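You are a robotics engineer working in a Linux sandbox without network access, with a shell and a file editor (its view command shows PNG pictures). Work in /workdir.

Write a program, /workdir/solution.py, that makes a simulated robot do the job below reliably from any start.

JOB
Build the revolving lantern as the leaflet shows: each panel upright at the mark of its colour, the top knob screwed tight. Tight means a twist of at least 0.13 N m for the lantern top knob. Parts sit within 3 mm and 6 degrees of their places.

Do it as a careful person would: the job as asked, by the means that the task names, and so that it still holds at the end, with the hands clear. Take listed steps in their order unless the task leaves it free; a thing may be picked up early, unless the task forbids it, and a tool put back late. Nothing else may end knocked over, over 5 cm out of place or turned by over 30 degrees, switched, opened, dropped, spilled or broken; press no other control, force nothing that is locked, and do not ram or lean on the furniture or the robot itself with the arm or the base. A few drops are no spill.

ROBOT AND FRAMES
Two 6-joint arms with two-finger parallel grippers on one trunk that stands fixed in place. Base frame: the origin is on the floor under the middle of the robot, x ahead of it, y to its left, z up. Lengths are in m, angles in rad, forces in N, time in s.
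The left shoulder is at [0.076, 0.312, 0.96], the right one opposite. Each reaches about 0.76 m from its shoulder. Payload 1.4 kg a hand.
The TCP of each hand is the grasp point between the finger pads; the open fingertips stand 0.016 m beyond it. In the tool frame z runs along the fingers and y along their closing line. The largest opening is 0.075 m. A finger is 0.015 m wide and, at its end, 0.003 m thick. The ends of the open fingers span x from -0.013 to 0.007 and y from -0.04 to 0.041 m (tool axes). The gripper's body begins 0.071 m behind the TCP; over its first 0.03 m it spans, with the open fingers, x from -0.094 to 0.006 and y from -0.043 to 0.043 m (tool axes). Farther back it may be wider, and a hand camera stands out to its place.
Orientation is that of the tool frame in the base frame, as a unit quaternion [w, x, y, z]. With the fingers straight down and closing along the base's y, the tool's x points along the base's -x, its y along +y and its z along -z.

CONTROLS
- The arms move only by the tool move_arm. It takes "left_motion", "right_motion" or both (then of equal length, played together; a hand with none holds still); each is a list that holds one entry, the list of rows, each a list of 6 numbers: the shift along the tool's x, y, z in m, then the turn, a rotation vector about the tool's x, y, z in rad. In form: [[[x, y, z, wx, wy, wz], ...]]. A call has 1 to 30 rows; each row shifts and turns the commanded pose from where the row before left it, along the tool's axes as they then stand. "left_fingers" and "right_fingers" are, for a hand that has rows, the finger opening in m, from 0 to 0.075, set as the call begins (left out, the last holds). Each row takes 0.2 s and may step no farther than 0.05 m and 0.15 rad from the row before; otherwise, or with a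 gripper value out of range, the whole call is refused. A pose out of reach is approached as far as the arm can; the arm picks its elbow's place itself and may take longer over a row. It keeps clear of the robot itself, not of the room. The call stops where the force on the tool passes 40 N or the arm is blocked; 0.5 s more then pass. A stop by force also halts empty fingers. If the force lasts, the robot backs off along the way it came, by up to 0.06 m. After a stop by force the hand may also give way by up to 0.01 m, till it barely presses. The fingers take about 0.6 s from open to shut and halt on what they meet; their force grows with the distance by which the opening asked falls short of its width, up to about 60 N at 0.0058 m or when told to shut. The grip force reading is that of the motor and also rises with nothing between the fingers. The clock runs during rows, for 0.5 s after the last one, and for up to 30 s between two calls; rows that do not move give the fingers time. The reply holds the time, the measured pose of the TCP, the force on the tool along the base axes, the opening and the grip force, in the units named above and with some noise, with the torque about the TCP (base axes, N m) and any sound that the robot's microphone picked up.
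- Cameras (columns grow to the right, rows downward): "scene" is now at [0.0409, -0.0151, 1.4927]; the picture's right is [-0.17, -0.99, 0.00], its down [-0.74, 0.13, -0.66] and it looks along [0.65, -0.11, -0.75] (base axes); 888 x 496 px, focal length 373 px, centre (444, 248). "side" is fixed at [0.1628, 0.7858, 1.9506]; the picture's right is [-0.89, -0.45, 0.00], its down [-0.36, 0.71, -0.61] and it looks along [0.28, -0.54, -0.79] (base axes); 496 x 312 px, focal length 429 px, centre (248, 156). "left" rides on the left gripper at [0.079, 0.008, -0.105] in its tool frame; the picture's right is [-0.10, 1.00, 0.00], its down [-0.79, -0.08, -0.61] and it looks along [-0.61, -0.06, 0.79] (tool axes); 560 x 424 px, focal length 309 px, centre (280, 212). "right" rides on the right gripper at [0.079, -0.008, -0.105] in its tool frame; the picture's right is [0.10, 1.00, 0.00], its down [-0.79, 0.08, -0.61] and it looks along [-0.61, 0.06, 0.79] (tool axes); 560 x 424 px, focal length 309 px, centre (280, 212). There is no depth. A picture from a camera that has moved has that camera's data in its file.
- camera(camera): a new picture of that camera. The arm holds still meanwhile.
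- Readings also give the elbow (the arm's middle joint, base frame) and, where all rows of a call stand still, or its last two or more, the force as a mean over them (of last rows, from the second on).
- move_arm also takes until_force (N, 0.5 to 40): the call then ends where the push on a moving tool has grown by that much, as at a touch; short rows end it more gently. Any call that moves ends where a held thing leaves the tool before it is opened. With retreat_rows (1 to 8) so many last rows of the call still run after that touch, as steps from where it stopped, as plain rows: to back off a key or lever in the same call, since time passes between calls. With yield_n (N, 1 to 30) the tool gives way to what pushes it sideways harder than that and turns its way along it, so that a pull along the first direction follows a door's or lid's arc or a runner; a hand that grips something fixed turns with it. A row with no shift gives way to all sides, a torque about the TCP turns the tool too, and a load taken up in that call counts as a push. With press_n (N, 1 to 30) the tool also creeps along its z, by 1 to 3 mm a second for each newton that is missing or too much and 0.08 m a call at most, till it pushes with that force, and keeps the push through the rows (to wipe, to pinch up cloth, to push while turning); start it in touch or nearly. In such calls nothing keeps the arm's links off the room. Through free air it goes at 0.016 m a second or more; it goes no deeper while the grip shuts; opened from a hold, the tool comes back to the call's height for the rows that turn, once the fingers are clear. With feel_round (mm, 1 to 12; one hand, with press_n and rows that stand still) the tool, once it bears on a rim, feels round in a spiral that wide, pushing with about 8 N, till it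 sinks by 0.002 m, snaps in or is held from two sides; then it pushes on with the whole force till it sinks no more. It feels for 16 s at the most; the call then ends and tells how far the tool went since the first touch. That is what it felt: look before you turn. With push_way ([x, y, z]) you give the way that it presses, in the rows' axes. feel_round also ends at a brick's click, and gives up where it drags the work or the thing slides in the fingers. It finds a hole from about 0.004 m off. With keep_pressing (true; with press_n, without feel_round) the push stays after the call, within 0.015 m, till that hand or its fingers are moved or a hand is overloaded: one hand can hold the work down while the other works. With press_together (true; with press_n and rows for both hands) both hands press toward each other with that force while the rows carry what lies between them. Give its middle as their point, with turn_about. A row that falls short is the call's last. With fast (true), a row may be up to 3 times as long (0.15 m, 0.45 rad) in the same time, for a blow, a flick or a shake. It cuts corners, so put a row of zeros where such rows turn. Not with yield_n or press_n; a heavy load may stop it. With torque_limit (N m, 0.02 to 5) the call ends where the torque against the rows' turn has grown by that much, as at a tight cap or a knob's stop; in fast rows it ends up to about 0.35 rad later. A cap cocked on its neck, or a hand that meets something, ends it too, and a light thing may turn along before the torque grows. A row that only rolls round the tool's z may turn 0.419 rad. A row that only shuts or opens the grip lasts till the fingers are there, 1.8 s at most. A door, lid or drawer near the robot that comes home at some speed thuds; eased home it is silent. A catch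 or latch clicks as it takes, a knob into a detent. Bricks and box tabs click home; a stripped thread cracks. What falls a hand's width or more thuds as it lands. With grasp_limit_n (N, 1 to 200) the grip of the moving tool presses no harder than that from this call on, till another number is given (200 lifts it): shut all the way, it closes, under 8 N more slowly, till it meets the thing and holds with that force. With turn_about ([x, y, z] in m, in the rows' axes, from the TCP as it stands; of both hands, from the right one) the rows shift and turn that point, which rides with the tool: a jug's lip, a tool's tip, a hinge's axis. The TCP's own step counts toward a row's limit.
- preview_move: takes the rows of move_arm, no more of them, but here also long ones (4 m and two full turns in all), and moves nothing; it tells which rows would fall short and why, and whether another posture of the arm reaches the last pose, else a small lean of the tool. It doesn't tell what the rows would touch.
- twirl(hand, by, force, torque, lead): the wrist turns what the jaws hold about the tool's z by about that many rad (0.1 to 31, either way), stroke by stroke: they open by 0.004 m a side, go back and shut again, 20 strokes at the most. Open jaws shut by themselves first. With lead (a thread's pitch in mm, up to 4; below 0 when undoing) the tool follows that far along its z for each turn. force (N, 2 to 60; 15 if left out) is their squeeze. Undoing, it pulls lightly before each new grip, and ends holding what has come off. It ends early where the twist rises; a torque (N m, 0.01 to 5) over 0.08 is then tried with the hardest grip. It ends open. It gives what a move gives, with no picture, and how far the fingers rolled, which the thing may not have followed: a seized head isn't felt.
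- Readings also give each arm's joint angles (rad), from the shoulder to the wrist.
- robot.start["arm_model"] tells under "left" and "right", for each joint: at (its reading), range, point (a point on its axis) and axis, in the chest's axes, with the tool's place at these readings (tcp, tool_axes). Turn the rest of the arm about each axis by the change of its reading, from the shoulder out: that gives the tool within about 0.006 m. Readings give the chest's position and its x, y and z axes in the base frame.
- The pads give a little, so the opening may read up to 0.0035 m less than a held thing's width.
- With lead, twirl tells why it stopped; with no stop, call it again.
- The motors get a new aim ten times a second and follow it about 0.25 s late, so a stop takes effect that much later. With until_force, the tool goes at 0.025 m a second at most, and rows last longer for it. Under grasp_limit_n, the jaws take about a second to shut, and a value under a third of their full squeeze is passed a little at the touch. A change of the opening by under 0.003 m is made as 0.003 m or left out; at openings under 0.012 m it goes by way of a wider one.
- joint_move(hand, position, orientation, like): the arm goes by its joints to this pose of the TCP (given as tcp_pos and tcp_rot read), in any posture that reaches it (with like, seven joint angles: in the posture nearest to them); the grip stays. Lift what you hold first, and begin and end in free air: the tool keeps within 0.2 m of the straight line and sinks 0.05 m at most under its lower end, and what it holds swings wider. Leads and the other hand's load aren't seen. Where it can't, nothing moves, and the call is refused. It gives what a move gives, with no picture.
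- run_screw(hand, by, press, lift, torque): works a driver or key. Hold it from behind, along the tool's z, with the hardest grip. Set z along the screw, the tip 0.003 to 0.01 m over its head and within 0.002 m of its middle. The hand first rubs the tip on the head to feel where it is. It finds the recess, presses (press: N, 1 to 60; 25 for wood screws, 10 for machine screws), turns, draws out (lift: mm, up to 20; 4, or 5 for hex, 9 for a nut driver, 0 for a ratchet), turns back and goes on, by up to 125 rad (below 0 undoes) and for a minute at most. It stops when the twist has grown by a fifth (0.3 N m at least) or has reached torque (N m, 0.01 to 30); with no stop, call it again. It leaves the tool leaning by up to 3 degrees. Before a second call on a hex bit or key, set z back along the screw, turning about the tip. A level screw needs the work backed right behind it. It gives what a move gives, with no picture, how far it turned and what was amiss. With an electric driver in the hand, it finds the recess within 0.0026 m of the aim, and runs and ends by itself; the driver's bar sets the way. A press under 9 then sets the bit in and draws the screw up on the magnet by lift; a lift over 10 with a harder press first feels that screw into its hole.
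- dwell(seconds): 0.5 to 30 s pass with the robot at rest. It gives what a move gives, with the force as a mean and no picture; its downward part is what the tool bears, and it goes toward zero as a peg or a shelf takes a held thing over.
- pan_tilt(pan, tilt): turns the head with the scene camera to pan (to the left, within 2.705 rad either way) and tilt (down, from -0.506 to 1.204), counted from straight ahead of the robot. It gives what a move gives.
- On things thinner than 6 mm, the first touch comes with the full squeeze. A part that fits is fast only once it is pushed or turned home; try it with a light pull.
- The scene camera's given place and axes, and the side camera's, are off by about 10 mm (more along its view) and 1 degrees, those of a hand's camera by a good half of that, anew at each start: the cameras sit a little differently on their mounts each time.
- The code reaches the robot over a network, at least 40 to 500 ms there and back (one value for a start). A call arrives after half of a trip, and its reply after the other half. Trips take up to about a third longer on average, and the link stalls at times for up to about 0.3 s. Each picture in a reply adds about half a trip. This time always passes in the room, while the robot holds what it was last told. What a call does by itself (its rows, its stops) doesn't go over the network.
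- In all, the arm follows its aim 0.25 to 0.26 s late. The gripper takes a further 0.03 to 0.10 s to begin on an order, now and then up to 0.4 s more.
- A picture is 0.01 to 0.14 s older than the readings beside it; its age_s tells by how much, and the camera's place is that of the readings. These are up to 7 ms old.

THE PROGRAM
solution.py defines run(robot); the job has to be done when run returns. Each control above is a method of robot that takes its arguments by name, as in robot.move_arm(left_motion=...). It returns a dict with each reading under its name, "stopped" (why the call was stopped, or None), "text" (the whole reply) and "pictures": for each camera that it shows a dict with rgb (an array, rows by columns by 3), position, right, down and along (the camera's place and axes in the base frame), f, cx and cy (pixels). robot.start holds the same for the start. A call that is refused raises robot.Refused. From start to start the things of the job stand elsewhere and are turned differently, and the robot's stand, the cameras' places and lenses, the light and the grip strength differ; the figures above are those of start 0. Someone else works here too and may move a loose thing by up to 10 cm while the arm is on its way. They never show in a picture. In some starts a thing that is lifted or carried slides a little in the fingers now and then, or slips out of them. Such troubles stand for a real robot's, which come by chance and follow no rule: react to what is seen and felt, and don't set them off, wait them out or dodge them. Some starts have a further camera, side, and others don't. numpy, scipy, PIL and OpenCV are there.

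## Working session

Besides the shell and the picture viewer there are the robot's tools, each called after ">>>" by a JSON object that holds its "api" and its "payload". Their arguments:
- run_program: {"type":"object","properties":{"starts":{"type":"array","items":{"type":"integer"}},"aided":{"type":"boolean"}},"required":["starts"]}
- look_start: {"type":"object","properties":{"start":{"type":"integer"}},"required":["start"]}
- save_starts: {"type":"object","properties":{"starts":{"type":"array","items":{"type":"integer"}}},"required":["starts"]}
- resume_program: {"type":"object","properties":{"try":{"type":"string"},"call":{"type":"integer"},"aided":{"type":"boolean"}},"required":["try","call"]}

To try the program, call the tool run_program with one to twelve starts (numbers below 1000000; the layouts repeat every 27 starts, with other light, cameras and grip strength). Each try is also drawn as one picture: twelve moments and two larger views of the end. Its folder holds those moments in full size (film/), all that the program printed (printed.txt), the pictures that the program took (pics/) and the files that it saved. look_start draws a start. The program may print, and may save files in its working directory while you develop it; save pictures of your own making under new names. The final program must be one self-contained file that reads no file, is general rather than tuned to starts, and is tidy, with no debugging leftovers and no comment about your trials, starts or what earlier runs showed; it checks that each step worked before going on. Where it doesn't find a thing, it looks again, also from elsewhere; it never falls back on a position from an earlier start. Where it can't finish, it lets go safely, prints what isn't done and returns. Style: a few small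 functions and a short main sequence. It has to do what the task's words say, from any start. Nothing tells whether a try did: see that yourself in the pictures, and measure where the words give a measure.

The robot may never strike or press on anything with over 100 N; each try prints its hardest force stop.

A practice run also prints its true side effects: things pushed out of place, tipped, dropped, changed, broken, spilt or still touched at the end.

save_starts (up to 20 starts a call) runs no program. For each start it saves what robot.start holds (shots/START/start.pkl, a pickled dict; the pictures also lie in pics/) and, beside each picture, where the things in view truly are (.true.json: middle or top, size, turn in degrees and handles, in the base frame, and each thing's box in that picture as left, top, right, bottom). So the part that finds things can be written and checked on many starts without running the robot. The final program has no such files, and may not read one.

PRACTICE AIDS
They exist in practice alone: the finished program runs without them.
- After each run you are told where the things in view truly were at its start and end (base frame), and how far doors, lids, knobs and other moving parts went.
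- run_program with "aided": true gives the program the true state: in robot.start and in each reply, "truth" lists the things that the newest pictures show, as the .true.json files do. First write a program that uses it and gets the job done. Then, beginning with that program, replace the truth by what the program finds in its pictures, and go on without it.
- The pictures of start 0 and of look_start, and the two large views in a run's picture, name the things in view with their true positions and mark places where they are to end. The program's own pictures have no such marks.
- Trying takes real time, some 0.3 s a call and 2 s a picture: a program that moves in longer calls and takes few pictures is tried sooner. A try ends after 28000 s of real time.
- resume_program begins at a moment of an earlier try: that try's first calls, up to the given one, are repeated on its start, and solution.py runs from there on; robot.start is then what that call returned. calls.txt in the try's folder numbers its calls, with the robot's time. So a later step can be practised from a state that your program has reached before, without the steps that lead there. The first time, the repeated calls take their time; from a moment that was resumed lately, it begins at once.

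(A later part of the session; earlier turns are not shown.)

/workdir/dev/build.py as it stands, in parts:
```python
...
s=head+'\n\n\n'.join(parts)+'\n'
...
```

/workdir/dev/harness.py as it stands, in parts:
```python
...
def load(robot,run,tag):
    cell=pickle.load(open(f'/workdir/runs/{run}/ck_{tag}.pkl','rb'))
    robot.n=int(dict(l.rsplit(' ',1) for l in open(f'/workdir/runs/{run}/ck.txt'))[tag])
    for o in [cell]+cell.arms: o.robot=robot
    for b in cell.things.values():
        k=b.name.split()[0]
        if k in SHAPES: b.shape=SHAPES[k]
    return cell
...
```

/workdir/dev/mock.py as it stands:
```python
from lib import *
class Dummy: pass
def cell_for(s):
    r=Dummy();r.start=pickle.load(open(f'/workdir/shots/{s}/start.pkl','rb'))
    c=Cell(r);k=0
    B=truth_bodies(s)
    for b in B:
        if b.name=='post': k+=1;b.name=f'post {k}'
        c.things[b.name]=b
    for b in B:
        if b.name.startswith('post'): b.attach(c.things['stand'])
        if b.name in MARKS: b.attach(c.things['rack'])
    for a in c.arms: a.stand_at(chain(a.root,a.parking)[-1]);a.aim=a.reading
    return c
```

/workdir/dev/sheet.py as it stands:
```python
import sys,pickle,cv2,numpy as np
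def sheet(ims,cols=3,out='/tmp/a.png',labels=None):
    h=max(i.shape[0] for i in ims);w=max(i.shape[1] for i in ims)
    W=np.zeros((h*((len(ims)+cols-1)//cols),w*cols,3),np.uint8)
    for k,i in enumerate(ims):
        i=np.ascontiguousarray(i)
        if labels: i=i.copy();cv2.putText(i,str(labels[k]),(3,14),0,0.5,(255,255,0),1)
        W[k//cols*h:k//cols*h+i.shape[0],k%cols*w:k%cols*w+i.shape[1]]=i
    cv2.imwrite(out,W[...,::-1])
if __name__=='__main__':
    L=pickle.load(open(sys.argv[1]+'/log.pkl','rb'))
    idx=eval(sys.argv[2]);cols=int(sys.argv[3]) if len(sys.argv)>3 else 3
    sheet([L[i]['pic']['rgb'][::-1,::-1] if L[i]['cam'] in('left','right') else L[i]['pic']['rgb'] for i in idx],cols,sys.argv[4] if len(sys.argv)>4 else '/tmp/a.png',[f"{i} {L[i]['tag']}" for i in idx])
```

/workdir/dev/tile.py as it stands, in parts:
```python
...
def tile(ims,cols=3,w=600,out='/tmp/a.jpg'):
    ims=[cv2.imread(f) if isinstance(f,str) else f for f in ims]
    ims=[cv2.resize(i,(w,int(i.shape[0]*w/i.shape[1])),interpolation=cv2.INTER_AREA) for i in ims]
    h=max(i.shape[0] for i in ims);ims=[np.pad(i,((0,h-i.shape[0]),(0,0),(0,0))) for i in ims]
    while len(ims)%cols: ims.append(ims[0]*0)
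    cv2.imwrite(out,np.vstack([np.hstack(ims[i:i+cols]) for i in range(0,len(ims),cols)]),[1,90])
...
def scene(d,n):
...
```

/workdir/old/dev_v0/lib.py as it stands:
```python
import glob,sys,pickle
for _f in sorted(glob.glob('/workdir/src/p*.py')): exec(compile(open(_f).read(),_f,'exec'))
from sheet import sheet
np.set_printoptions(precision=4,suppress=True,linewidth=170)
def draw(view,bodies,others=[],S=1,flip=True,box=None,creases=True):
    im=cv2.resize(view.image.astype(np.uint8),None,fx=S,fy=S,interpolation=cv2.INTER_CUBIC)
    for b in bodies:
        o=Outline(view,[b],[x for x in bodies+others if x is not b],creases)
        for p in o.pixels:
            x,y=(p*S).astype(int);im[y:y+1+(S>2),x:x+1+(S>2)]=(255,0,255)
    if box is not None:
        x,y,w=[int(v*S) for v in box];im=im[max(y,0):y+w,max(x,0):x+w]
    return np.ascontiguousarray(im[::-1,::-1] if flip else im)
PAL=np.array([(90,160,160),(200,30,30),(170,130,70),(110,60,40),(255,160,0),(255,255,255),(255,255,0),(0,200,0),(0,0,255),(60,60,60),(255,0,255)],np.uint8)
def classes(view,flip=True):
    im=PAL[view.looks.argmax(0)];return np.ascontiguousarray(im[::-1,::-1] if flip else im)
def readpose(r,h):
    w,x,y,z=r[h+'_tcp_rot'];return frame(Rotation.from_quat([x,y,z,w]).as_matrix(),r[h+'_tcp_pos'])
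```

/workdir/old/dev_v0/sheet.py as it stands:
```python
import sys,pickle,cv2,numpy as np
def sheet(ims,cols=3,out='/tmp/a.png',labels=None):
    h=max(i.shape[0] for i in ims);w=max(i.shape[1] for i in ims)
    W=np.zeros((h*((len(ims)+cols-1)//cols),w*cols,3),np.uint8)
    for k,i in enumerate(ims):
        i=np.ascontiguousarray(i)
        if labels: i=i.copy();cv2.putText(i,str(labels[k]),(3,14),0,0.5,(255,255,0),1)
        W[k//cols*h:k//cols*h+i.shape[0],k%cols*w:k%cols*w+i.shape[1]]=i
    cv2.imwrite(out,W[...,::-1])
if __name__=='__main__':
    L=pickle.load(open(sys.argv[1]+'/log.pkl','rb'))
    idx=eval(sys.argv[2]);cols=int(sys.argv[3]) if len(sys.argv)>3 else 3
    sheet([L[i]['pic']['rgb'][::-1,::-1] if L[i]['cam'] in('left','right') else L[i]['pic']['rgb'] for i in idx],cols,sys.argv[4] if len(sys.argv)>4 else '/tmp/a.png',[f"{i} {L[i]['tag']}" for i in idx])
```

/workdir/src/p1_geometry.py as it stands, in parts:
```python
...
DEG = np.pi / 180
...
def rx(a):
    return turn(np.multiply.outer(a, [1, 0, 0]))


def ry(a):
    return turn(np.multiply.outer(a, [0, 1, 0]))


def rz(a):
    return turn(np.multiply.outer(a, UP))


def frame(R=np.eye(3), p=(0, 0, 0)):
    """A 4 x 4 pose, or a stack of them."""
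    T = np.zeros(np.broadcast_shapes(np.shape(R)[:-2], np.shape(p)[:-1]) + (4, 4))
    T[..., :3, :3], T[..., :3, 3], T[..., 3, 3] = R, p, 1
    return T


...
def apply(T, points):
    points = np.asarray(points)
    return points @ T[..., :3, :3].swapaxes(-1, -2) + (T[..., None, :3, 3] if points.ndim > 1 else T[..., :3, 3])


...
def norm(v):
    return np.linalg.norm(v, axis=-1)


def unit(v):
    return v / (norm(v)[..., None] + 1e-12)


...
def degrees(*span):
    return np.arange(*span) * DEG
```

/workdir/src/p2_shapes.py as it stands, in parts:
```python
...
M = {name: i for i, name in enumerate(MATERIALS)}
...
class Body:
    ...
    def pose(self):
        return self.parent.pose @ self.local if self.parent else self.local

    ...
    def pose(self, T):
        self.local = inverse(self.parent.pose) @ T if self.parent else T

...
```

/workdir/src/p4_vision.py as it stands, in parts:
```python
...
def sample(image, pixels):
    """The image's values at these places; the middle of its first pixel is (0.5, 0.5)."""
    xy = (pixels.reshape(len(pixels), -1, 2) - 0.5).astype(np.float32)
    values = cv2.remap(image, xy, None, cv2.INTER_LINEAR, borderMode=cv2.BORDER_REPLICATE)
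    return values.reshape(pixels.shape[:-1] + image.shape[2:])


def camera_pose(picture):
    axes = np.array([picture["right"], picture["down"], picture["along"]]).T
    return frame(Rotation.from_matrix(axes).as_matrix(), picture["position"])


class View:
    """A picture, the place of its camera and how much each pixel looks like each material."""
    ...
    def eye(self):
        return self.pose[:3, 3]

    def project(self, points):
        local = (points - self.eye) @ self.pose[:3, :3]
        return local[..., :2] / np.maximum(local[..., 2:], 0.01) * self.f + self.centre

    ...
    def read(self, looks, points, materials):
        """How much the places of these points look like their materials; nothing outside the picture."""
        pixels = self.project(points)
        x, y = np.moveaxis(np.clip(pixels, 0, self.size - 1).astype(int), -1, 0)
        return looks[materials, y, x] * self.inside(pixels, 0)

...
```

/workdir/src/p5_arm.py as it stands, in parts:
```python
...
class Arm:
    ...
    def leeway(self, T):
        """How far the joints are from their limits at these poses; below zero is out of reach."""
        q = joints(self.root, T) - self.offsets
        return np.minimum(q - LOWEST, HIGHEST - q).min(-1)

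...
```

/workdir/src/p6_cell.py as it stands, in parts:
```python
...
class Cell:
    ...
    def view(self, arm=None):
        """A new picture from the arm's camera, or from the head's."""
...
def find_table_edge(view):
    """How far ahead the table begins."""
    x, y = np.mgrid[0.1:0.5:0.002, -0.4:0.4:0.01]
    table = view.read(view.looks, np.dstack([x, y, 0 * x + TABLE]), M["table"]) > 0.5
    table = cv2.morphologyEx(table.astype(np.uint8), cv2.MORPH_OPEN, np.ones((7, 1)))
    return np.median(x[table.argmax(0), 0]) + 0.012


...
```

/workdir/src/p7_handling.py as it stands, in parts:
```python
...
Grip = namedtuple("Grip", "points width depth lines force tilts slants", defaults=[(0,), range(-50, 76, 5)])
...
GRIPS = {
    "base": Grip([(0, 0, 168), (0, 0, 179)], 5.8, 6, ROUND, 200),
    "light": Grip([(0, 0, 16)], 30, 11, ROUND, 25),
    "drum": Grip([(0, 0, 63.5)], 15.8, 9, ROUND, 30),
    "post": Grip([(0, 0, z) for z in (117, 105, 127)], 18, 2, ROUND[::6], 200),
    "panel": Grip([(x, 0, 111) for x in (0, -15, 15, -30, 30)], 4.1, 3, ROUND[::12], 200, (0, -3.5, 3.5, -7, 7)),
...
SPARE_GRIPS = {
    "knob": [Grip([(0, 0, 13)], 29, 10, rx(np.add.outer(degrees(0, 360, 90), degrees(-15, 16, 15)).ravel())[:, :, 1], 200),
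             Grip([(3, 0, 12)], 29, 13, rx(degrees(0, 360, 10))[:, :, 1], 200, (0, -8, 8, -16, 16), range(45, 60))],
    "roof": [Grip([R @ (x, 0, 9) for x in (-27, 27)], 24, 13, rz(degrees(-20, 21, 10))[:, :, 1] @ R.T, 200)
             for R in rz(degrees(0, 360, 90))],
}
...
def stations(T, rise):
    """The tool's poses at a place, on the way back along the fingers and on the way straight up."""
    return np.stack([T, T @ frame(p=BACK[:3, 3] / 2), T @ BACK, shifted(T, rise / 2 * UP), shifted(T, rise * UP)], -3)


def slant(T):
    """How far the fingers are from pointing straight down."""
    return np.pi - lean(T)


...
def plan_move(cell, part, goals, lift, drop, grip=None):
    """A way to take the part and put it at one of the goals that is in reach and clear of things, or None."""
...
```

```bash
cd /workdir; sed -n 1,150p src/p4_vision.py; cat dev/lib.py | head -60
```

```text
# ---------------------------------------------------------------- seeing

# Per material: mean and spread of log red/green, log blue/green and log brightness, against the table's.
TINTS = {
    "table": ([0.01, 0.0, -0.1], [0.05, 0.035, 0.3]),
    "red": ([0.92, -0.08, -0.35], [0.19, 0.05, 0.35]),
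    "wood": ([0.43, -0.38, -0.35], [0.05, 0.07, 0.45]),
    "block": ([0.51, -0.19, -0.4], [0.05, 0.05, 0.3]),
    "brass": ([0.35, -0.54, -0.45], [0.12, 0.09, 0.35]),
    "white": ([0.28, -0.07, 0.2], [0.06, 0.06, 0.25]),
    "yellow": ([0.44, -0.72, -0.05], [0.06, 0.11, 0.3]),
    "green": ([-0.2, -0.31, -0.5], [0.14, 0.07, 0.35]),
    "blue": ([-0.12, 0.34, -0.4], [0.12, 0.1, 0.35]),
    "grey": ([0.25, -0.02, -0.85], [0.06, 0.045, 0.3]),
    "other": ([0.4, -0.1, -0.3], [0.6, 0.5, 1.2]),
}
GOLDEN = [M["wood"], M["brass"], M["yellow"]]


def likeness(tint):
    """Per material, how much each pixel looks like it."""
    looks = []
    for mean, spread in TINTS.values():
        d2 = (((tint - np.float32(mean)) / np.float32(spread)) ** 2).sum(-1)
        looks.append((1 + d2 / 8) ** -5.5 / np.prod(spread))
    looks = np.array(looks, np.float32)
    looks /= looks.sum(0)
    wood, brass, yellow = looks[GOLDEN]
    looks[GOLDEN] = wood + 0.7 * brass, brass + 0.7 * (wood + yellow), yellow + 0.7 * brass
    return looks


def sample(image, pixels):
    """The image's values at these places; the middle of its first pixel is (0.5, 0.5)."""
    xy = (pixels.reshape(len(pixels), -1, 2) - 0.5).astype(np.float32)
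    values = cv2.remap(image, xy, None, cv2.INTER_LINEAR, borderMode=cv2.BORDER_REPLICATE)
    return values.reshape(pixels.shape[:-1] + image.shape[2:])


def camera_pose(picture):
    axes = np.array([picture["right"], picture["down"], picture["along"]]).T
    return frame(Rotation.from_matrix(axes).as_matrix(), picture["position"])


class View:
    """A picture, the place of its camera and how much each pixel looks like each material."""

    def __init__(self, picture, pose, earlier_tint=None):
        self.image, self.pose = picture["rgb"].astype(np.float32), pose
        self.f, self.centre = picture["f"], np.array([picture["cx"], picture["cy"]])
        self.size = np.array(self.image.shape[1::-1])
        logs = np.log(cv2.GaussianBlur(self.image, (0, 0), 0.6) + 10)
        tint = np.dstack([logs[..., 0] - logs[..., 1], logs[..., 2] - logs[..., 1], logs.mean(2)])
        self.table_tint = self.find_table_tint(tint, earlier_tint)
        self.looks = likeness(tint - self.table_tint)

    def find_table_tint(self, tint, earlier):
        pixels = np.mgrid[4:self.size[0]:8, 4:self.size[1]:8].reshape(2, -1).T
        spots = self.on_level(pixels, TABLE)
        values = tint[pixels[:, 1], pixels[:, 0]][(np.abs(spots[:, :2] - [0.55, 0]) < [0.3, 0.55]).all(1)]
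        teal = values[(values[:, 0] < -0.08) & (np.abs(values[:, 1]) < 0.22) & (values[:, 2] > 4)]
        if len(teal) < 100 and earlier is not None:
            return earlier
        return np.median(teal, axis=0) if len(teal) else np.array([-0.26, 0, 4.95])

    @property
    def eye(self):
        return self.pose[:3, 3]

    def project(self, points):
        local = (points - self.eye) @ self.pose[:3, :3]
        return local[..., :2] / np.maximum(local[..., 2:], 0.01) * self.f + self.centre

    def rays(self, pixels):
        return unit(np.c_[(pixels - self.centre) / self.f, np.ones(len(pixels))]) @ self.pose[:3, :3].T

    def on_level(self, pixels, height):
        rays = self.rays(pixels)
        return self.eye + rays * ((height - self.eye[2]) / np.minimum(rays[:, 2:], -1e-3))

    def inside(self, pixels, border=3):
        return ((pixels > border) & (pixels < self.size - border)).all(-1)

    def unexplained(self, bodies):
        """The looks, with what these bodies account for made to look like the table."""
        looks = self.looks.copy()
        for body in bodies:
            for material, points in body.shape.solids:
                points = apply(body.pose, points)
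                if ((points - self.eye) @ self.pose[:3, 2]).min() > 0.02:
                    outline = cv2.convexHull(self.project(points).round().astype(np.int32))
                    for m in {M[material], *GOLDEN, M["white" if body.name in MARKS else material]}:
                        cv2.fillConvexPoly(looks[m], outline, 0)
                        cv2.polylines(looks[m], [outline], True, 0, 3)
        looks[M["table"]] = np.minimum(looks[M["table"]] + (self.looks - looks).sum(0), 1)
        return looks

    def read(self, looks, points, materials):
        """How much the places of these points look like their materials; nothing outside the picture."""
        pixels = self.project(points)
        x, y = np.moveaxis(np.clip(pixels, 0, self.size - 1).astype(int), -1, 0)
        return looks[materials, y, x] * self.inside(pixels, 0)

    def stencil(self, bodies, others=(), across=16):
        """A grid of points over the bodies as they would show: points, materials, which are on them and which beside."""
        pixels = np.clip(self.project(np.vstack([apply(b.pose, b.shape.corners) for b in bodies])),
                         -self.size, 2 * self.size)
        low, high = pixels.min(0), pixels.max(0)
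        step = max(np.sqrt(np.prod(high - low)) / across, 1)
        grid = np.mgrid[low[0] - 1.5 * step:high[0] + 2 * step:step, low[1] - 1.5 * step:high[1] + 2 * step:step]
        rays = self.rays(grid.reshape(2, -1).T)
        depth, material, owner = cast([*bodies, *others], self.eye, rays)
        on = (owner >= 0) & (owner < len(bodies))
        beside = cv2.dilate(on.reshape(grid.shape[1:]).astype(np.uint8), np.ones((3, 3))).ravel().astype(bool) & ~on
        depth[beside] = np.median(depth[on]) if on.any() else 1
        keep = on | beside
        return self.eye + rays[keep] * depth[keep, None], material[keep], on[keep], beside[keep]

    def agreement(self, bodies, others, materials=MATERIALS[:-1]):
        """How much the picture looks like the bodies where it should show these materials, and at how many points."""
        points, material, on, _ = self.stencil(bodies, others, across=60)
        use = on & np.isin(material, [M[name] for name in materials]) & self.inside(self.project(points))
        return self.read(self.looks, points[use], material[use]).sum() / max(use.sum(), 1), use.sum()


class Outline:
    """The points of the bodies' edges that a view should show, and the materials on their two sides."""

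    def __init__(self, view, bodies, others, creases=False):
        rows = []
        for number, body in enumerate(bodies):
            shape, T = body.shape, body.pose
            sights = unit(apply(inverse(T), view.eye) - shape.points)
            facing = np.einsum("nsk,nk->ns", shape.sides, sights) > 0
            use = (facing[:, 0] != facing[:, 1]) | facing.all(1) & shape.sharp & creases
            use &= ~shape.flat.any(1) | (np.abs((shape.flat * sights).sum(1)) > 0.2)
            ways = shape.tangents[use] * shape.length[use, None]
            rows.append(np.c_[apply(T, shape.points[use]), ways @ T[:3, :3].T, np.full(use.sum(), number)])
        rows = np.vstack(rows)
        rows = rows[view.inside(view.project(rows[:, :3])) & ((rows[:, :3] - view.eye) @ view.pose[:3, 2] > 0.02)]
        points, pixels = rows[:, :3], view.project(rows[:, :3])
        along = view.project(points + rows[:, 3:6]) - pixels
        normals = unit(along)[:, ::-1] * [1, -1]
        rays = view.rays(np.vstack([pixels, pixels - 1.2 * normals, pixels + 1.2 * normals]))
        depth, material, owner = (a.reshape(3, -1) for a in cast(bodies + others, view.eye, rays))
        distance = norm(points - view.eye)
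        own = (owner[1:] >= 0) & (owner[1:] < len(bodies))
        clear = (depth[0] > distance - 1 * MM) & (own | (depth[1:] > distance - 1 * MM)).all(0)
        keep = clear & own.any(0) & (creases | (material[1] != material[2]))
        self.view, self.points, self.pixels, self.normals = view, points[keep], pixels[keep], normals[keep]
import glob,sys,pickle,json,time
def debug(*a): pass
def show(d): return (d*np.repeat([1e3,1/DEG],3)).round(1)
for _f in sorted(glob.glob('/workdir/src/p*.py')): exec(compile(open(_f).read(),_f,'exec'))
from sheet import sheet
np.set_printoptions(precision=4,suppress=True,linewidth=170)
def draw(view,bodies,others=[],S=1,flip=True,box=None,creases=True):
    im=cv2.resize(view.image.astype(np.uint8),None,fx=S,fy=S,interpolation=cv2.INTER_CUBIC)
    for b in bodies:
        o=Outline(view,[b],[x for x in bodies+others if x is not b],creases)
        for p in o.pixels:
            x,y=(p*S).astype(int);im[y:y+2,x:x+2]=(255,0,255)
    if box is not None:
        x,y,w=[int(v*S) for v in box];im=im[max(y,0):y+w,max(x,0):x+w]
    return np.ascontiguousarray(im[::-1,::-1] if flip else im)
PAL=np.array([(90,160,160),(200,30,30),(170,130,70),(110,60,40),(255,160,0),(255,255,255),(255,255,0),(0,200,0),(0,0,255),(60,60,60),(255,0,255)],np.uint8)
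def classes(view,flip=True):
    im=PAL[view.looks.argmax(0)];return np.ascontiguousarray(im[::-1,::-1] if flip else im)
NAMES={'lantern base':'base','battery tea light':'light','paper fish drum':'drum','grooved post':'post','carp panel':'red','moon panel':'yellow','lotus panel':'green','boat panel':'blue','lantern roof':'roof','lantern top knob':'knob','slotted block':'rack','post block':'stand'}
def truth_bodies(s):
    T={}
    for f in glob.glob(f'/workdir/shots/{s%27}/pics/*.true.json')+glob.glob(f'/workdir/shots/{s%27+27}/pics/*.true.json'):
        for t in json.load(open(f))['things']: T[(t['name'],tuple(t['centre']))]=t
    out=[]
    for (n,c),t in sorted(T.items()):
        R=rz(t['yaw']*DEG);n=NAMES[n]
        if n=='knob': R=R@ry(-np.pi/2)
        out.append(Body(n,SHAPES[n],frame(R,np.array(c)-R@SHAPES[n].middle)))
    return out
def truth(*a): pass
```

```bash
cd /workdir/dev; cat > _k.py <<'E'
from tile import *
import re
S=[]
for d in sorted(glob.glob('/workdir/runs/0[23]*')):
    try: L=open(d+'/views.txt').read().splitlines()
    except: continue
    for l in L:
        if re.match(r'\d+ (inspect|reach) knob',l):
            n=int(l.split()[0])
            try: k=pickle.load(open(f'{d}/v/{n:03d}.pkl','rb'))
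            except: continue
            T=[b for b in k['bodies'] if b[0]=='knob']
            if not T or T[0][2]: continue
            tr=[t for t in k['truth'] or [] if t['name']=='lantern top knob']
            S.append((d,n,l.split()[1],tr[0] if tr else None))
print(len(S),sum(s[3] is not None for s in S));print(S[-30])
pickle.dump(S,open('/tmp/knobviews.pkl','wb'))
from collections import Counter
print(Counter(s[3].get('tilt') for s in S if s[3]))
E
python3 _k.py
```

```text
195 195
('/workdir/runs/035_start102', 24, 'reach', {'name': 'lantern top knob', 'centre': [0.423, -0.461, 0.756], 'size': [0.026, 0.026, 0.033], 'yaw': -131.0, 'tilt': 0, 'foot_top_z': [0.74, 0.773]})
Counter({85: 67, 89: 53, 0: 51, 114: 24})
```

```bash
cd /workdir/dev; cat > _k2.py <<'E'
from tile import *
S=pickle.load(open('/tmp/knobviews.pkl','rb'))
rng=np.random.default_rng(1);ims=[]
for i in rng.choice(len(S),24,replace=False):
    d,n,lab,t=S[i];k,v,c=scene(d,n)
    p=v.project(c.things['knob'].middle);w=int(v.f*0.06/norm(c.things['knob'].middle-v.eye));x,y=np.clip(p-w/2,0,v.size-w).astype(int)
    cut=lambda a:cv2.resize(np.ascontiguousarray(a[y:y+w,x:x+w]).astype(np.uint8),(140,140),interpolation=cv2.INTER_NEAREST)
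    g=lambda a:np.dstack([np.clip(a,0,1)*255]*3)
    im=np.hstack([cut(v.image),cut(g(v.looks[M['brass']])),cut(g(1-v.looks[M['table']]))])[...,::-1].copy()
    cv2.putText(im,f"{i} {t['tilt']}",(2,14),0,0.5,(0,255,255),1);ims.append(im)
tile(ims,4,420)
E
python3 _k2.py
```

```text
(no output)
```

View /tmp/a.jpg

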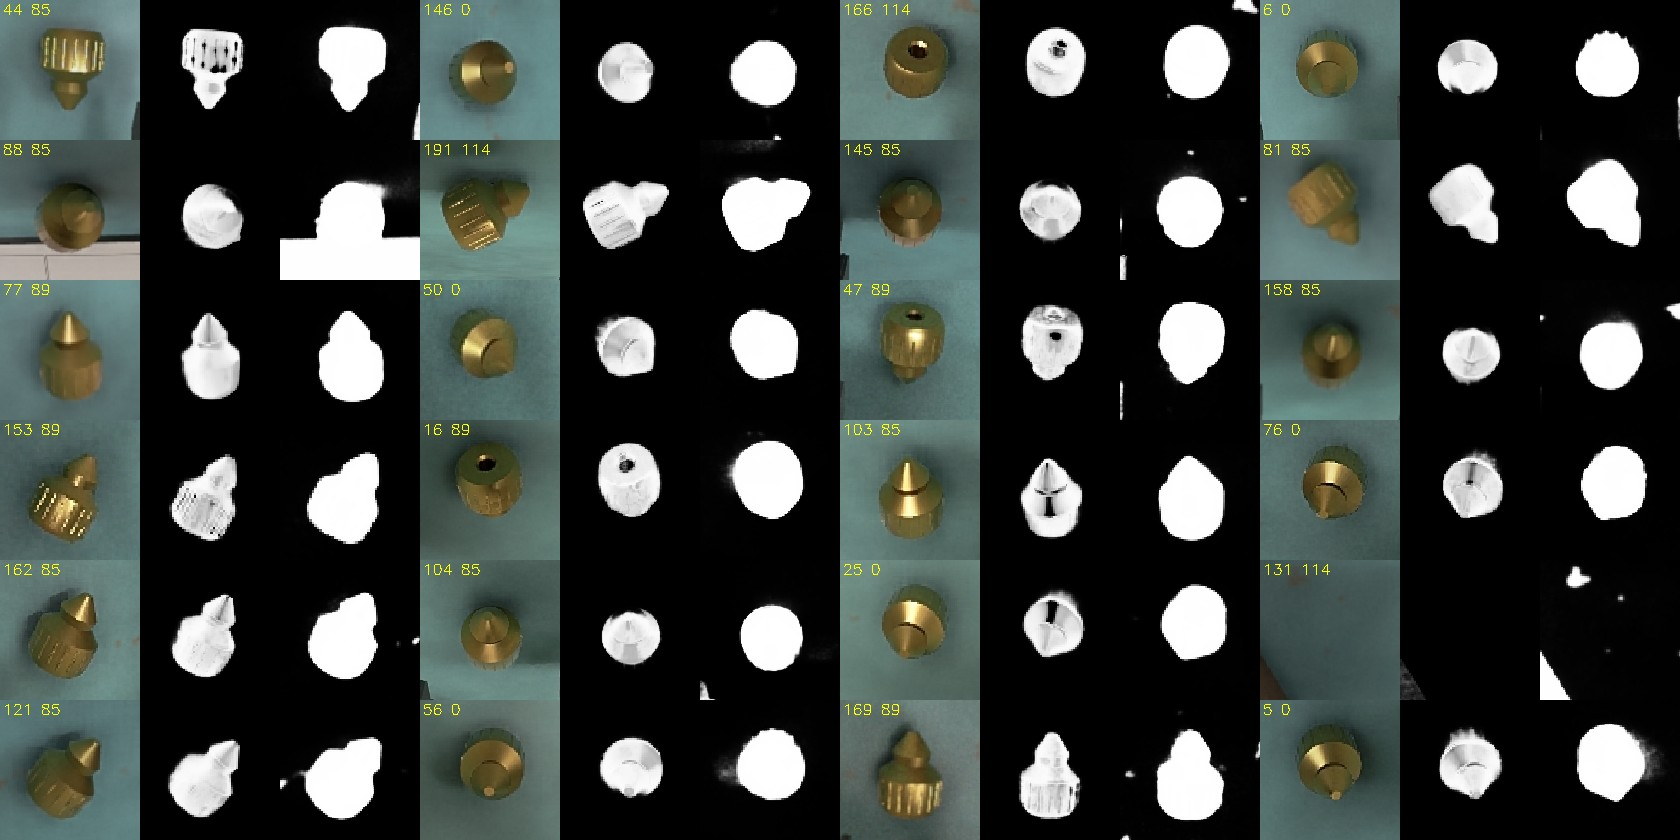

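```bash
cd /workdir; cat src/p5_arm.py; sed -n 60,117p src/p1_geometry.py
```

```text
# ---------------------------------------------------------------- an arm

# Joints: swing, shoulder, elbow, wrist pitch, wrist swing, roll.
LOWEST = np.array([-2.2, -1.2, 0.42, -1.535, -1.535, -2.059])
HIGHEST = np.array([2.2, 2.05, 2.7, 1.535, 1.535, 2.059])
MOST_TRIM = np.repeat([0.015, 0.03], 3)
FOREARM, CRANK = np.hypot(0.245, 0.06), np.arctan2(0.06, 0.245)


def chain(root, q):
    """The frames of the upper arm, the forearm, the wrist and the tool at these joint angles."""
    swing, shoulder, elbow, pitch, side, roll = np.moveaxis(q, -1, 0)
    upper = frame(rz(swing), root) @ frame(ry(shoulder), (0.02, 0, 0))
    fore = upper @ frame(ry(elbow - CRANK), (0, 0, 0.264))
    wrist = fore @ frame(ry(pitch + CRANK), (0, 0, FOREARM))
    return upper, fore, wrist, wrist @ frame(rx(-side) @ rz(roll), (0, 0, 0.074)) @ frame(p=(0.044, 0, 0.1663))


def joints(root, T):
    """The joint angles for these poses of the tool. Out of reach, the elbow is straight."""
    centre = apply(T, np.array([-0.044, 0, -0.1663])) - root
    swing = heading(centre)
    R = rz(-swing) @ T[..., :3, :3]
    pitch = np.arctan2(R[..., 0, 2], R[..., 2, 2]) % (2 * np.pi)
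    out, high = norm(centre[..., :2]) - 0.02 - 0.074 * np.sin(pitch), centre[..., 2] - 0.074 * np.cos(pitch)
    bend = np.arccos(np.clip((out ** 2 + high ** 2 - 0.264 ** 2 - FOREARM ** 2) / (2 * 0.264 * FOREARM), -1, 1))
    shoulder = np.arctan2(out, high) - np.arctan2(FOREARM * np.sin(bend), 0.264 + FOREARM * np.cos(bend))
    return np.stack([swing, shoulder, bend + CRANK, pitch - shoulder - bend - CRANK,
                     np.arcsin(np.clip(R[..., 1, 2], -1, 1)), np.arctan2(R[..., 1, 0], R[..., 1, 1])], -1)


def rows_through(start, poses, step):
    """The rows that lead the commanded pose from start through the poses in straight lines."""
    rows = []
    for pose in poses:
        d = gap(start, pose)
        count = int(max(norm(d[:3]) / step, norm(d[3:]) / min(4 * step, 0.14))) + 1
        rows += [[*map(float, turn(-d[3:] * i / count) @ d[:3] / count), *map(float, d[3:] / count)]
                 for i in range(count)]
        start = pose
    return rows


class Arm:
    """One arm. Its poses are true ones: the readings are put right by the joints' offsets and the root's true place."""

    def __init__(self, robot, name):
        self.robot, self.name = robot, name
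        self.root = self.read_root = np.array([0.06, 0.3 * SIDE[name], 0.96])
        self.offsets, self.trim = np.zeros(6), np.zeros(6)
        self.parking = np.array([SIDE[name], -0.15, 1.75, 1.42, 0, 0])
        self.hand = Body("hand", palm_shape(SIDE[name]))
        self.fingers = [Body("finger", FINGERS[side], parent=self.hand) for side in (1, -1)]
        self.knuckles = [Body("knuckle", KNUCKLE, parent=self.hand) for _ in (1, -1)]
        self.links = [Body("link", shape) for shape in LINKS]
        self.held, self.held_width, self.random = None, 0, np.random.default_rng(0)
        self.note(robot.start)
        self.aim = self.reading
        self.mount = inverse(self.reading) @ camera_pose(robot.start["pictures"][name])

    @property
    def pose(self):
        return self.hand.pose

    def bodies(self):
        return self.hand.family() + self.links

    def note(self, reply):
        """Take in the readings of a reply."""
        swing, shoulder, _, elbow, pitch, side, roll = reply[f"{self.name}_joint angles"]
        s = SIDE[self.name]
        T = chain(self.root, np.array([-s * swing, shoulder, elbow, pitch, s * (side - np.pi / 2), -s * roll]))[-1]
        self.width, self.twist = reply[f"{self.name}_gripper_width"], reply[f"{self.name}_ft_torque"][2]
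        self.stand_at(frame(T[:3, :3], reply[f"{self.name}_tcp_pos"]))

    def stand_at(self, reading):
        self.reading, self.q = reading, joints(self.read_root, reading) + self.offsets
        for body, T in zip(self.links + [self.hand], chain(self.root, self.q)):
            body.pose = T
        self.spread_fingers(self.width)

    def reading_at(self, T):
        """What the arm reads when the tool is truly at these poses."""
        return chain(self.read_root, joints(self.root, T) - self.offsets)[-1]

    def spread_fingers(self, width):
        for finger, knuckle, side in zip(self.fingers, self.knuckles, (1, -1)):
            finger.local = frame(p=(0, side * width / 2, 0))
            knuckle.local = frame(p=(0, side * (width / 2 + 0.012), 0))

    def leeway(self, T):
        """How far the joints are from their limits at these poses; below zero is out of reach."""
        q = joints(self.root, T) - self.offsets
        return np.minimum(q - LOWEST, HIGHEST - q).min(-1)

    def clearance(self, q, obstacles, limit, slack=0.0, loaded=True):
        """How near the arm, with its load or without, comes to the obstacles, the table and the trunk, per row of angles.

        The fingers count as so much farther off as slack tells.
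        """
        frames, nearest = chain(self.root, q), np.full(len(q), limit)
        riders = self.hand.family() if loaded else [self.hand, *self.fingers, *self.knuckles]
        riders = [(body, frames[-1] @ inverse(self.pose) @ body.pose) for body in riders]
        for body, T in riders + list(zip(self.links[1:], frames[1:])):
            corners, shape, bonus = apply(T, body.shape.corners), body.shape, slack * (body in self.fingers)
            trunk = np.maximum(corners[..., 0] - 0.14, corners[..., 2] - 0.9)
            nearest = np.minimum(nearest, np.minimum(corners[..., 2] - TABLE, trunk).min(1) + bonus)
            reach = norm(shape.corners - shape.middle).max() + limit
            near = np.isfinite(obstacles.query(apply(T, shape.middle), distance_upper_bound=reach)[0]) & (nearest > 0)
            if near.any():
                distance = obstacles.query(apply(T[near], shape.skin), distance_upper_bound=limit)[0].min(1)
                nearest[near] = np.minimum(nearest[near], distance + bonus)
        return nearest

    def skin_at(self, T):
        """Points on the arm and what it holds, if the tool were at this pose."""
        now = self.reading
        self.stand_at(self.reading_at(T))
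        points = skin(self.bodies())
        self.stand_at(now)
        return points

    def between(self, a, b, step):
        """Joint angles from a to b, so close that no part of the hand goes much over step from one to the next."""
        ends = chain(self.root, np.array([a, b]))[-1]
        d = gap(*ends)
        return np.linspace(a, b, int(max(norm(d[:3]), 0.2 * norm(d[3:]), 0.15 * np.abs(b - a).max()) / step) + 2)

    def route(self, goal, obstacles, margin):
        """A short chain of joint angles from here to the goal pose that keeps clear of the obstacles, or None."""
        ends, random = np.array([self.q, joints(self.root, goal)]), self.random
        room = self.clearance(ends, obstacles, margin)
        spread = random.uniform(0.05, 0.5, (300, 1)) * [0.6, 1, 1, 1, 0.5, 0.7]
        nodes = ends[0] + random.uniform(-0.3, 1.3, (300, 1)).clip(0, 1) * (ends[1] - ends[0])
        nodes += spread * (random.normal(size=(300, 6)) - [0, 0.8, 0, 0, 0, 0])
        nodes = nodes[(np.minimum(nodes - LOWEST, HIGHEST - nodes) > 0.07).all(1)]

        def free(a, b):
            q = self.between(a, b, 0.012)
            places = chain(self.root, np.vstack([ends, q]))[-1][:, :3, 3]
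            allowed = (room - 0.2 * np.abs(room) + 0.15 * norm(places[2:, None] - places[:2])).min(1)
            return (self.clearance(q, obstacles, margin) >= np.minimum(allowed, margin * 0.99)).all()

        if free(*ends):
            return list(ends)
        nodes = np.vstack([ends, nodes[self.clearance(nodes, obstacles, margin) >= margin][:90]])
        cost, checked = norm((nodes[:, None] - nodes) * [4, 4, 3, 2, 2, 1]) + 0.3, set()
        for _ in range(400):
            length, before = dijkstra(cost, indices=1, return_predecessors=True)
            if not np.isfinite(length[0]):
                break
            path = [0]
            while path[-1] != 1:
                path.append(before[path[-1]])
            for i, j in zip(path, path[1:]):
                if (i, j) not in checked and not free(nodes[i], nodes[j]):
                    cost[i, j] = cost[j, i] = 0
                    break
                checked.add((i, j))
            else:
                return list(nodes[path])
        return None

    def follow(self, poses, step=0.03, fingers=None, rest=0, **options):
        """Lead the tool through the poses. Raises Trouble if it is stopped or loses what it holds."""
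        aims = self.reading_at(np.array(poses))
        aims = frame(turn(self.trim[3:]) @ aims[:, :3, :3], aims[:, :3, 3] + self.trim[:3])
        rows = rows_through(self.aim, aims, step) + [[0.0] * 6] * rest
        if fingers is not None:
            options[f"{self.name}_fingers"] = float(np.clip(fingers, 0, 0.075))
        for start in range(0, len(rows), 30):
            reply = self.robot.move_arm(**{f"{self.name}_motion": [rows[start:start + 30]]}, **options)
            self.note(reply)
            lost = self.held and self.width < self.held_width - 2 * MM
            if lost or reply["stopped"] or "short" in reply["text"]:
                print([line for line in reply["text"].split("\n") if "short" in line or "stop" in line])  # dev
                self.aim, self.trim = self.reading, np.zeros(6)
                if lost:
                    raise Lost(self.give(), "has slipped out of the fingers")
                raise Stopped(f"the {self.name} arm stopped: {reply['stopped'] or 'out of reach'}")
        self.aim = aims[-1]

    def pass_through(self, route, **options):
        """Follow a chain of joint angles, at first as much higher as the arm sags."""
        q = np.vstack([self.between(a, b, 0.04)[1:] for a, b in zip(route, route[1:])])
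        sag = np.linspace(np.clip(self.aim[2, 3] - self.reading[2, 3], 0, 0.025), 0, len(q) + 1)[1:]
        self.trim = np.zeros(6)
        self.follow(shifted(chain(self.root, q)[-1], np.outer(sag, UP)), 0.045, **options)

    def line(self, T, step=0.015, **options):
        """Go to the pose in a straight line."""
        self.follow([T], step, **options)

    def rise(self, by):
        """Go straight up or down by so much, making up for what the arm sags."""
        T = shifted(self.pose, by * UP)
        for _ in range(3):
            self.line(T, 0.008)
            miss = T[:3, 3] - self.pose[:3, 3]
            if miss[2] * np.sign(by) < 3 * MM:
                return
            self.trim[:3] += 0.8 * miss

    def settle(self, T, within=1 * MM, way=-UP, tries=4):
        """Ease up to the pose along this way, and again, making up for what the soft joints lag, till it is near."""
        for n in range(tries):
            self.follow([shifted(T, -0.009 * way), T], 0.004)
            lever = self.held.pose[:3, 3] - self.pose[:3, 3] if self.held else np.zeros(3)
            miss = np.r_[T[:3, 3] - self.pose[:3, 3], self.pose[:3, :3] @ gap(self.pose, T)[3:]]
            tip = miss[:3] + np.cross(miss[3:], lever)
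            near = norm(tip * [1, 1, 0.6]) < within
            self.trim = np.clip(self.trim + miss * (0.3 if near else 0.9 / (1 + 0.5 * n)), -MOST_TRIM, MOST_TRIM)
            if near:
                return

    def set_fingers(self, width, force=200):
        reply = self.robot.move_arm(**{f"{self.name}_motion": [[[0.0] * 6]],
                                       f"{self.name}_fingers": float(np.clip(width, 0, 0.075))}, grasp_limit_n=force)
        self.note(reply)

    def take(self, part):
        part.attach(self.hand)
        self.held, self.held_width = part, self.width

    def give(self, parent=None):
        """Note that what was held is held no more."""
        part, self.held = self.held, None
        if part:
            part.attach(parent)
        return part
    return np.linalg.inv(T)


def apply(T, points):
    points = np.asarray(points)
    return points @ T[..., :3, :3].swapaxes(-1, -2) + (T[..., None, :3, 3] if points.ndim > 1 else T[..., :3, 3])


def shifted(T, by):
    return frame(T[..., :3, :3], T[..., :3, 3] + by)


def nudge(d):
    """The frame that a shift and a rotation vector lead to."""
    return frame(turn(d[..., 3:]), d[..., :3])


def gap(A, B):
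    """The shift and the rotation vector from frame A to frame B, in A's axes."""
    D = inverse(A) @ B
    shift = D[..., :3, 3]
    return np.concatenate([shift, Rotation.from_matrix(D[..., :3, :3].reshape(-1, 3, 3)).as_rotvec().reshape(shift.shape)], -1)


def norm(v):
    return np.linalg.norm(v, axis=-1)


def unit(v):
    return v / (norm(v)[..., None] + 1e-12)


def heading(v):
    return np.arctan2(v[..., 1], v[..., 0])


def wrap(a, period=2 * np.pi):
    return (a + period / 2) % period - period / 2


def lean(T):
    """How far the frame's z axis is from upright."""
    return np.arccos(np.clip(T[..., 2, 2], -1, 1))


def upright(T):
    """The frame turned the shortest way so that its z axis points up."""
    return frame(turn(unit(np.cross(T[:3, 2], UP)) * lean(T)) @ T[:3, :3], T[:3, 3])


def first(item):
    return item[0]


def degrees(*span):
    return np.arange(*span) * DEG
```

```bash
cd /workdir/dev; pkill -f dry.py; cat > _g.py <<'E'
import lib,os
from mock import *
def one(s):
    c=cell_for(s);p=c.robot.start['pictures']['scene'];c.table_edge=find_table_edge(View(p,camera_pose(p)))
    part=c.things['knob'];out=[]
    dist=min(norm((part.middle-a.root)[:2]) for a in c.arms)
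    anyl=rx(degrees(0, 360, 10))[:, :, 1]
    G={'A':GRIPS['knob'],'B':SPARE_GRIPS['knob'][0],
       'deep':Grip([(0,0,14)],29,10,anyl,200,(0,-8,8,-16,16),range(30,60)),
       'mid':Grip([(1,0,14)],29,12,anyl,200,(0,-8,8,-16,16),range(30,60)),
       'D':SPARE_GRIPS['knob'][1]}
    for name,g in G.items():
        plan=plan_move(c,part,part.pose[None],0.02,0.025,g)
        if plan:
            T=part.pose@plan.grasp
            out.append(f"{name}: sk{np.arcsin(abs(plan.grasp[2,1]))/DEG:.0f} sl{slant(T)/DEG:.0f} t{T[2,1]/DEG:.0f} l{plan.arm.leeway(stations(T,0.02)).min():.2f}")
            if name=='A': break
        else: out.append(name+' -')
    return f'{s} d={dist:.3f} '+' | '.join(out)
if __name__=='__main__':
    from multiprocessing import Pool
    with Pool(2) as p:
        for r in p.imap(one,range(27)): print(r,flush=True)
E
time OMP_NUM_THREADS=1 python3 _g.py
```

```text
0 d=0.420 A: sk0 sl0 t0 l0.50
1 d=0.619 A - | B: sk15 sl45 t0 l0.50 | deep: sk50 sl37 t0 l0.50 | mid: sk50 sl37 t0 l0.51 | D: sk10 sl45 t0 l0.52
2 d=0.521 A: sk0 sl10 t0 l0.34
3 d=0.515 A: sk0 sl10 t0 l0.42
4 d=0.376 A: sk0 sl0 t0 l0.70
5 d=0.709 A - | B - | deep - | mid: sk20 sl54 t8 l0.06 | D: sk20 sl55 t8 l0.12
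6 d=0.587 A - | B: sk75 sl45 t0 l0.57 | deep: sk40 sl30 t0 l0.53 | mid: sk40 sl30 t0 l0.53 | D: sk70 sl45 t0 l0.70
7 d=0.573 A: sk0 sl50 t0 l0.39
8 d=0.429 A: sk0 sl5 t-0 l0.50
9 d=0.596 A - | B: sk75 sl35 t0 l0.66 | deep: sk70 sl32 t0 l0.52 | mid: sk70 sl32 t0 l0.53 | D: sk50 sl45 t0 l0.88
10 d=0.499 A: sk0 sl10 t0 l0.50
11 d=0.682 A - | B - | deep: sk80 sl53 t-0 l0.31 | mid: sk80 sl53 t-0 l0.33 | D: sk80 sl53 t-0 l0.34
12 d=0.628 A - | B: sk75 sl40 t0 l0.50 | deep: sk60 sl40 t0 l0.53 | mid: sk60 sl39 t0 l0.50 | D: sk40 sl45 t0 l0.62
13 d=0.601 A - | B: sk75 sl35 t0 l0.61 | deep: sk60 sl33 t0 l0.51 | mid: sk60 sl33 t0 l0.52 | D: sk50 sl45 t0 l0.89
14 d=0.496 A: sk0 sl10 t0 l0.46
15 d=0.558 A: sk0 sl30 t0 l0.53
16 d=0.687 A - | B - | deep: sk80 sl53 t0 l0.07 | mid: sk80 sl54 t0 l0.17 | D: sk69 sl54 t-8 l0.20
17 d=0.519 A: sk0 sl5 t0 l0.31
18 d=0.598 A - | B: sk15 sl30 t-0 l0.39 | deep: sk20 sl32 t-0 l0.51 | mid: sk30 sl31 t-0 l0.50 | D: sk30 sl45 t-0 l1.01
19 d=0.413 A: sk0 sl0 t-0 l0.54
20 d=0.530 A: sk0 sl0 t0 l0.14
21 d=0.646 A - | B - | deep: sk70 sl42 t0 l0.26 | mid: sk60 sl40 t0 l0.29 | D: sk80 sl46 t0 l0.31
22 d=0.505 A: sk0 sl5 t-0 l0.40
23 d=0.622 A - | B: sk75 sl40 t-0 l0.62 | deep: sk70 sl37 t-0 l0.49 | mid: sk70 sl37 t-0 l0.51 | D: sk30 sl45 t-0 l0.55
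24 d=0.623 A: sk0 sl40 t0 l0.51
25 d=0.588 A - | B: sk75 sl35 t0 l0.47 | deep: sk50 sl30 t0 l0.51 | mid: sk50 sl30 t0 l0.52 | D: sk80 sl45 t0 l0.68
26 d=0.594 A - | B: sk75 sl40 t0 l0.57 | deep: sk50 sl32 t0 l0.51 | mid: sk50 sl32 t0 l0.52 | D: sk80 sl45 t0 l0.63
real	0m26.150s
user	0m45.525s
sys	0m0.841s
```

```bash
cd /workdir/dev; cat > _k3.py <<'E'
from tile import *
S=pickle.load(open('/tmp/knobviews.pkl','rb'))
SP=rz(degrees(0,360,10))
REST=np.vstack([np.eye(3)[None],SP@ry(-88*DEG),SP@ry(-114*DEG)])
CL=np.array([0]+[1]*36+[2]*36)
def overlaps(view,body,turns,mode):
    size=norm(body.shape.corners-body.shape.middle).max()
    half=1.5*size*view.f/norm(body.middle-view.eye);corner=view.project(body.middle)-half
    grid=corner+np.moveaxis(np.mgrid[:96,:96][::-1]+0.5,0,-1)*half/48
    own,table=(sample(view.looks[m],grid) for m in (body.shape.material[0],M['table']))
    k=mode[0]
    near=cv2.dilate((own>0.5).astype(np.uint8),cv2.getStructuringElement(cv2.MORPH_ELLIPSE,(k,k)))
    seen=(table<mode[1])*near
    if not seen.any(): return np.zeros(len(turns))
    centre=np.argwhere(seen).mean(0)[::-1];out=[]
    for R in turns:
        T=frame(R,body.middle-R@body.shape.middle)
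        solids=[(view.project(apply(T,p))-corner)*48/half-0.5 for _,p in body.shape.solids]
        at=np.zeros(2);sc=1;c0=centre*0
        for it in range(2):
            m=np.zeros((96,96),np.uint8)
            for p in solids: cv2.fillConvexPoly(m,cv2.convexHull((((p-c0)*sc+at)*16).round().astype(np.int32)),1,shift=4)
            if it==0:
                c0=np.argwhere(m).mean(0)[::-1];at=centre;sc=np.clip(np.sqrt(seen.sum()/m.sum()),*mode[2])
        out.append((m&seen).sum()/(m|seen).sum())
    return np.array(out)
if __name__=='__main__':
    D=[]
    for d,n,lab,t in S:
        k,v,c=scene(d,n);D.append((v,c.things['knob'],t,lab))
    for mode in [(9,0.1,(1,1)),(9,0.1,(.95,1.1)),(13,0.1,(.95,1.1)),(13,0.02,(.95,1.1)),(13,0.5,(.95,1.1)),(17,0.1,(.97,1.08))]:
        res=[];t0=time.time()
        for v,b,t,lab in D:
            if norm(b.middle-t['centre'])>0.025: continue
            o=overlaps(v,b,REST,mode);tc={0:0,85:1,89:1,114:2}[t['tilt']]
            best=[o[CL==j].max() for j in range(3)]
            el=unit(v.eye-b.middle)[2]
            res.append((tc,best[tc],best[tc]-max(best[j] for j in range(3) if j!=tc),el,lab=='reach'))
        r=np.array(res);print(mode,len(r),'iou',np.percentile(r[:,1],[0,5,50]),'margin',np.percentile(r[:,2],[0,5,25,50,75]),'wrong',(r[:,2]<0).sum(),round(time.time()-t0,1))
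        for j in range(3): print('   ',j,np.percentile(r[r[:,0]==j,2],[0,5,25,50,75]))
E
python3 _k3.py
```

```text
(9, 0.1, (1, 1)) 175 iou [0.7537 0.8505 0.9289] margin [-0.0587  0.007   0.0305  0.05    0.0643] wrong 8 2.2
    0 [0.0129 0.0181 0.0378 0.0564 0.0762]
    1 [-0.0236 -0.0036  0.0228  0.0475  0.0586]
    2 [-0.0587  0.0021  0.0458  0.0578  0.091 ]
(9, 0.1, (0.95, 1.1)) 175 iou [0.7525 0.9055 0.9413] margin [-0.0071  0.0024  0.0237  0.0451  0.0666] wrong 3 2.2
    0 [-0.0069  0.006   0.0217  0.0418  0.0711]
    1 [-0.0071  0.002   0.0232  0.0419  0.0624]
    2 [0.0028 0.0081 0.0553 0.0708 0.1104]
(13, 0.1, (0.95, 1.1)) 175 iou [0.6643 0.8978 0.9431] margin [-0.0148  0.0027  0.0262  0.0458  0.0656] wrong 6 2.2
    0 [-0.0001  0.0069  0.0245  0.0458  0.0722]
    1 [-0.0148  0.0017  0.0238  0.041   0.0617]
    2 [0.0024 0.0028 0.052  0.0708 0.1104]
(13, 0.02, (0.95, 1.1)) 175 iou [0.6532 0.8818 0.9415] margin [-0.0246  0.0072  0.0307  0.049   0.0688] wrong 3 2.2
    0 [0.014  0.0204 0.0394 0.0528 0.0733]
    1 [-0.0144  0.0053  0.0252  0.0441  0.0627]
    2 [-0.0246  0.0072  0.0542  0.0738  0.1195]
(13, 0.5, (0.95, 1.1)) 175 iou [0.6809 0.9062 0.9422] margin [-0.0547 -0.0004  0.0178  0.0421  0.0584] wrong 11 2.2
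    0 [-0.0547 -0.0049  0.0105  0.027   0.0563]
    1 [-0.0258 -0.0004  0.0187  0.0423  0.0557]
    2 [-0.0001  0.0159  0.0523  0.0682  0.1005]
(17, 0.1, (0.97, 1.08)) 175 iou [0.6369 0.8711 0.9414] margin [-0.0255  0.0023  0.0302  0.0499  0.0648] wrong 9 2.2
    0 [0.0101 0.0208 0.0372 0.0524 0.0681]
    1 [-0.0152 -0.0013  0.0232  0.0448  0.0611]
    2 [-0.0255  0.0065  0.0525  0.0733  0.1104]
```

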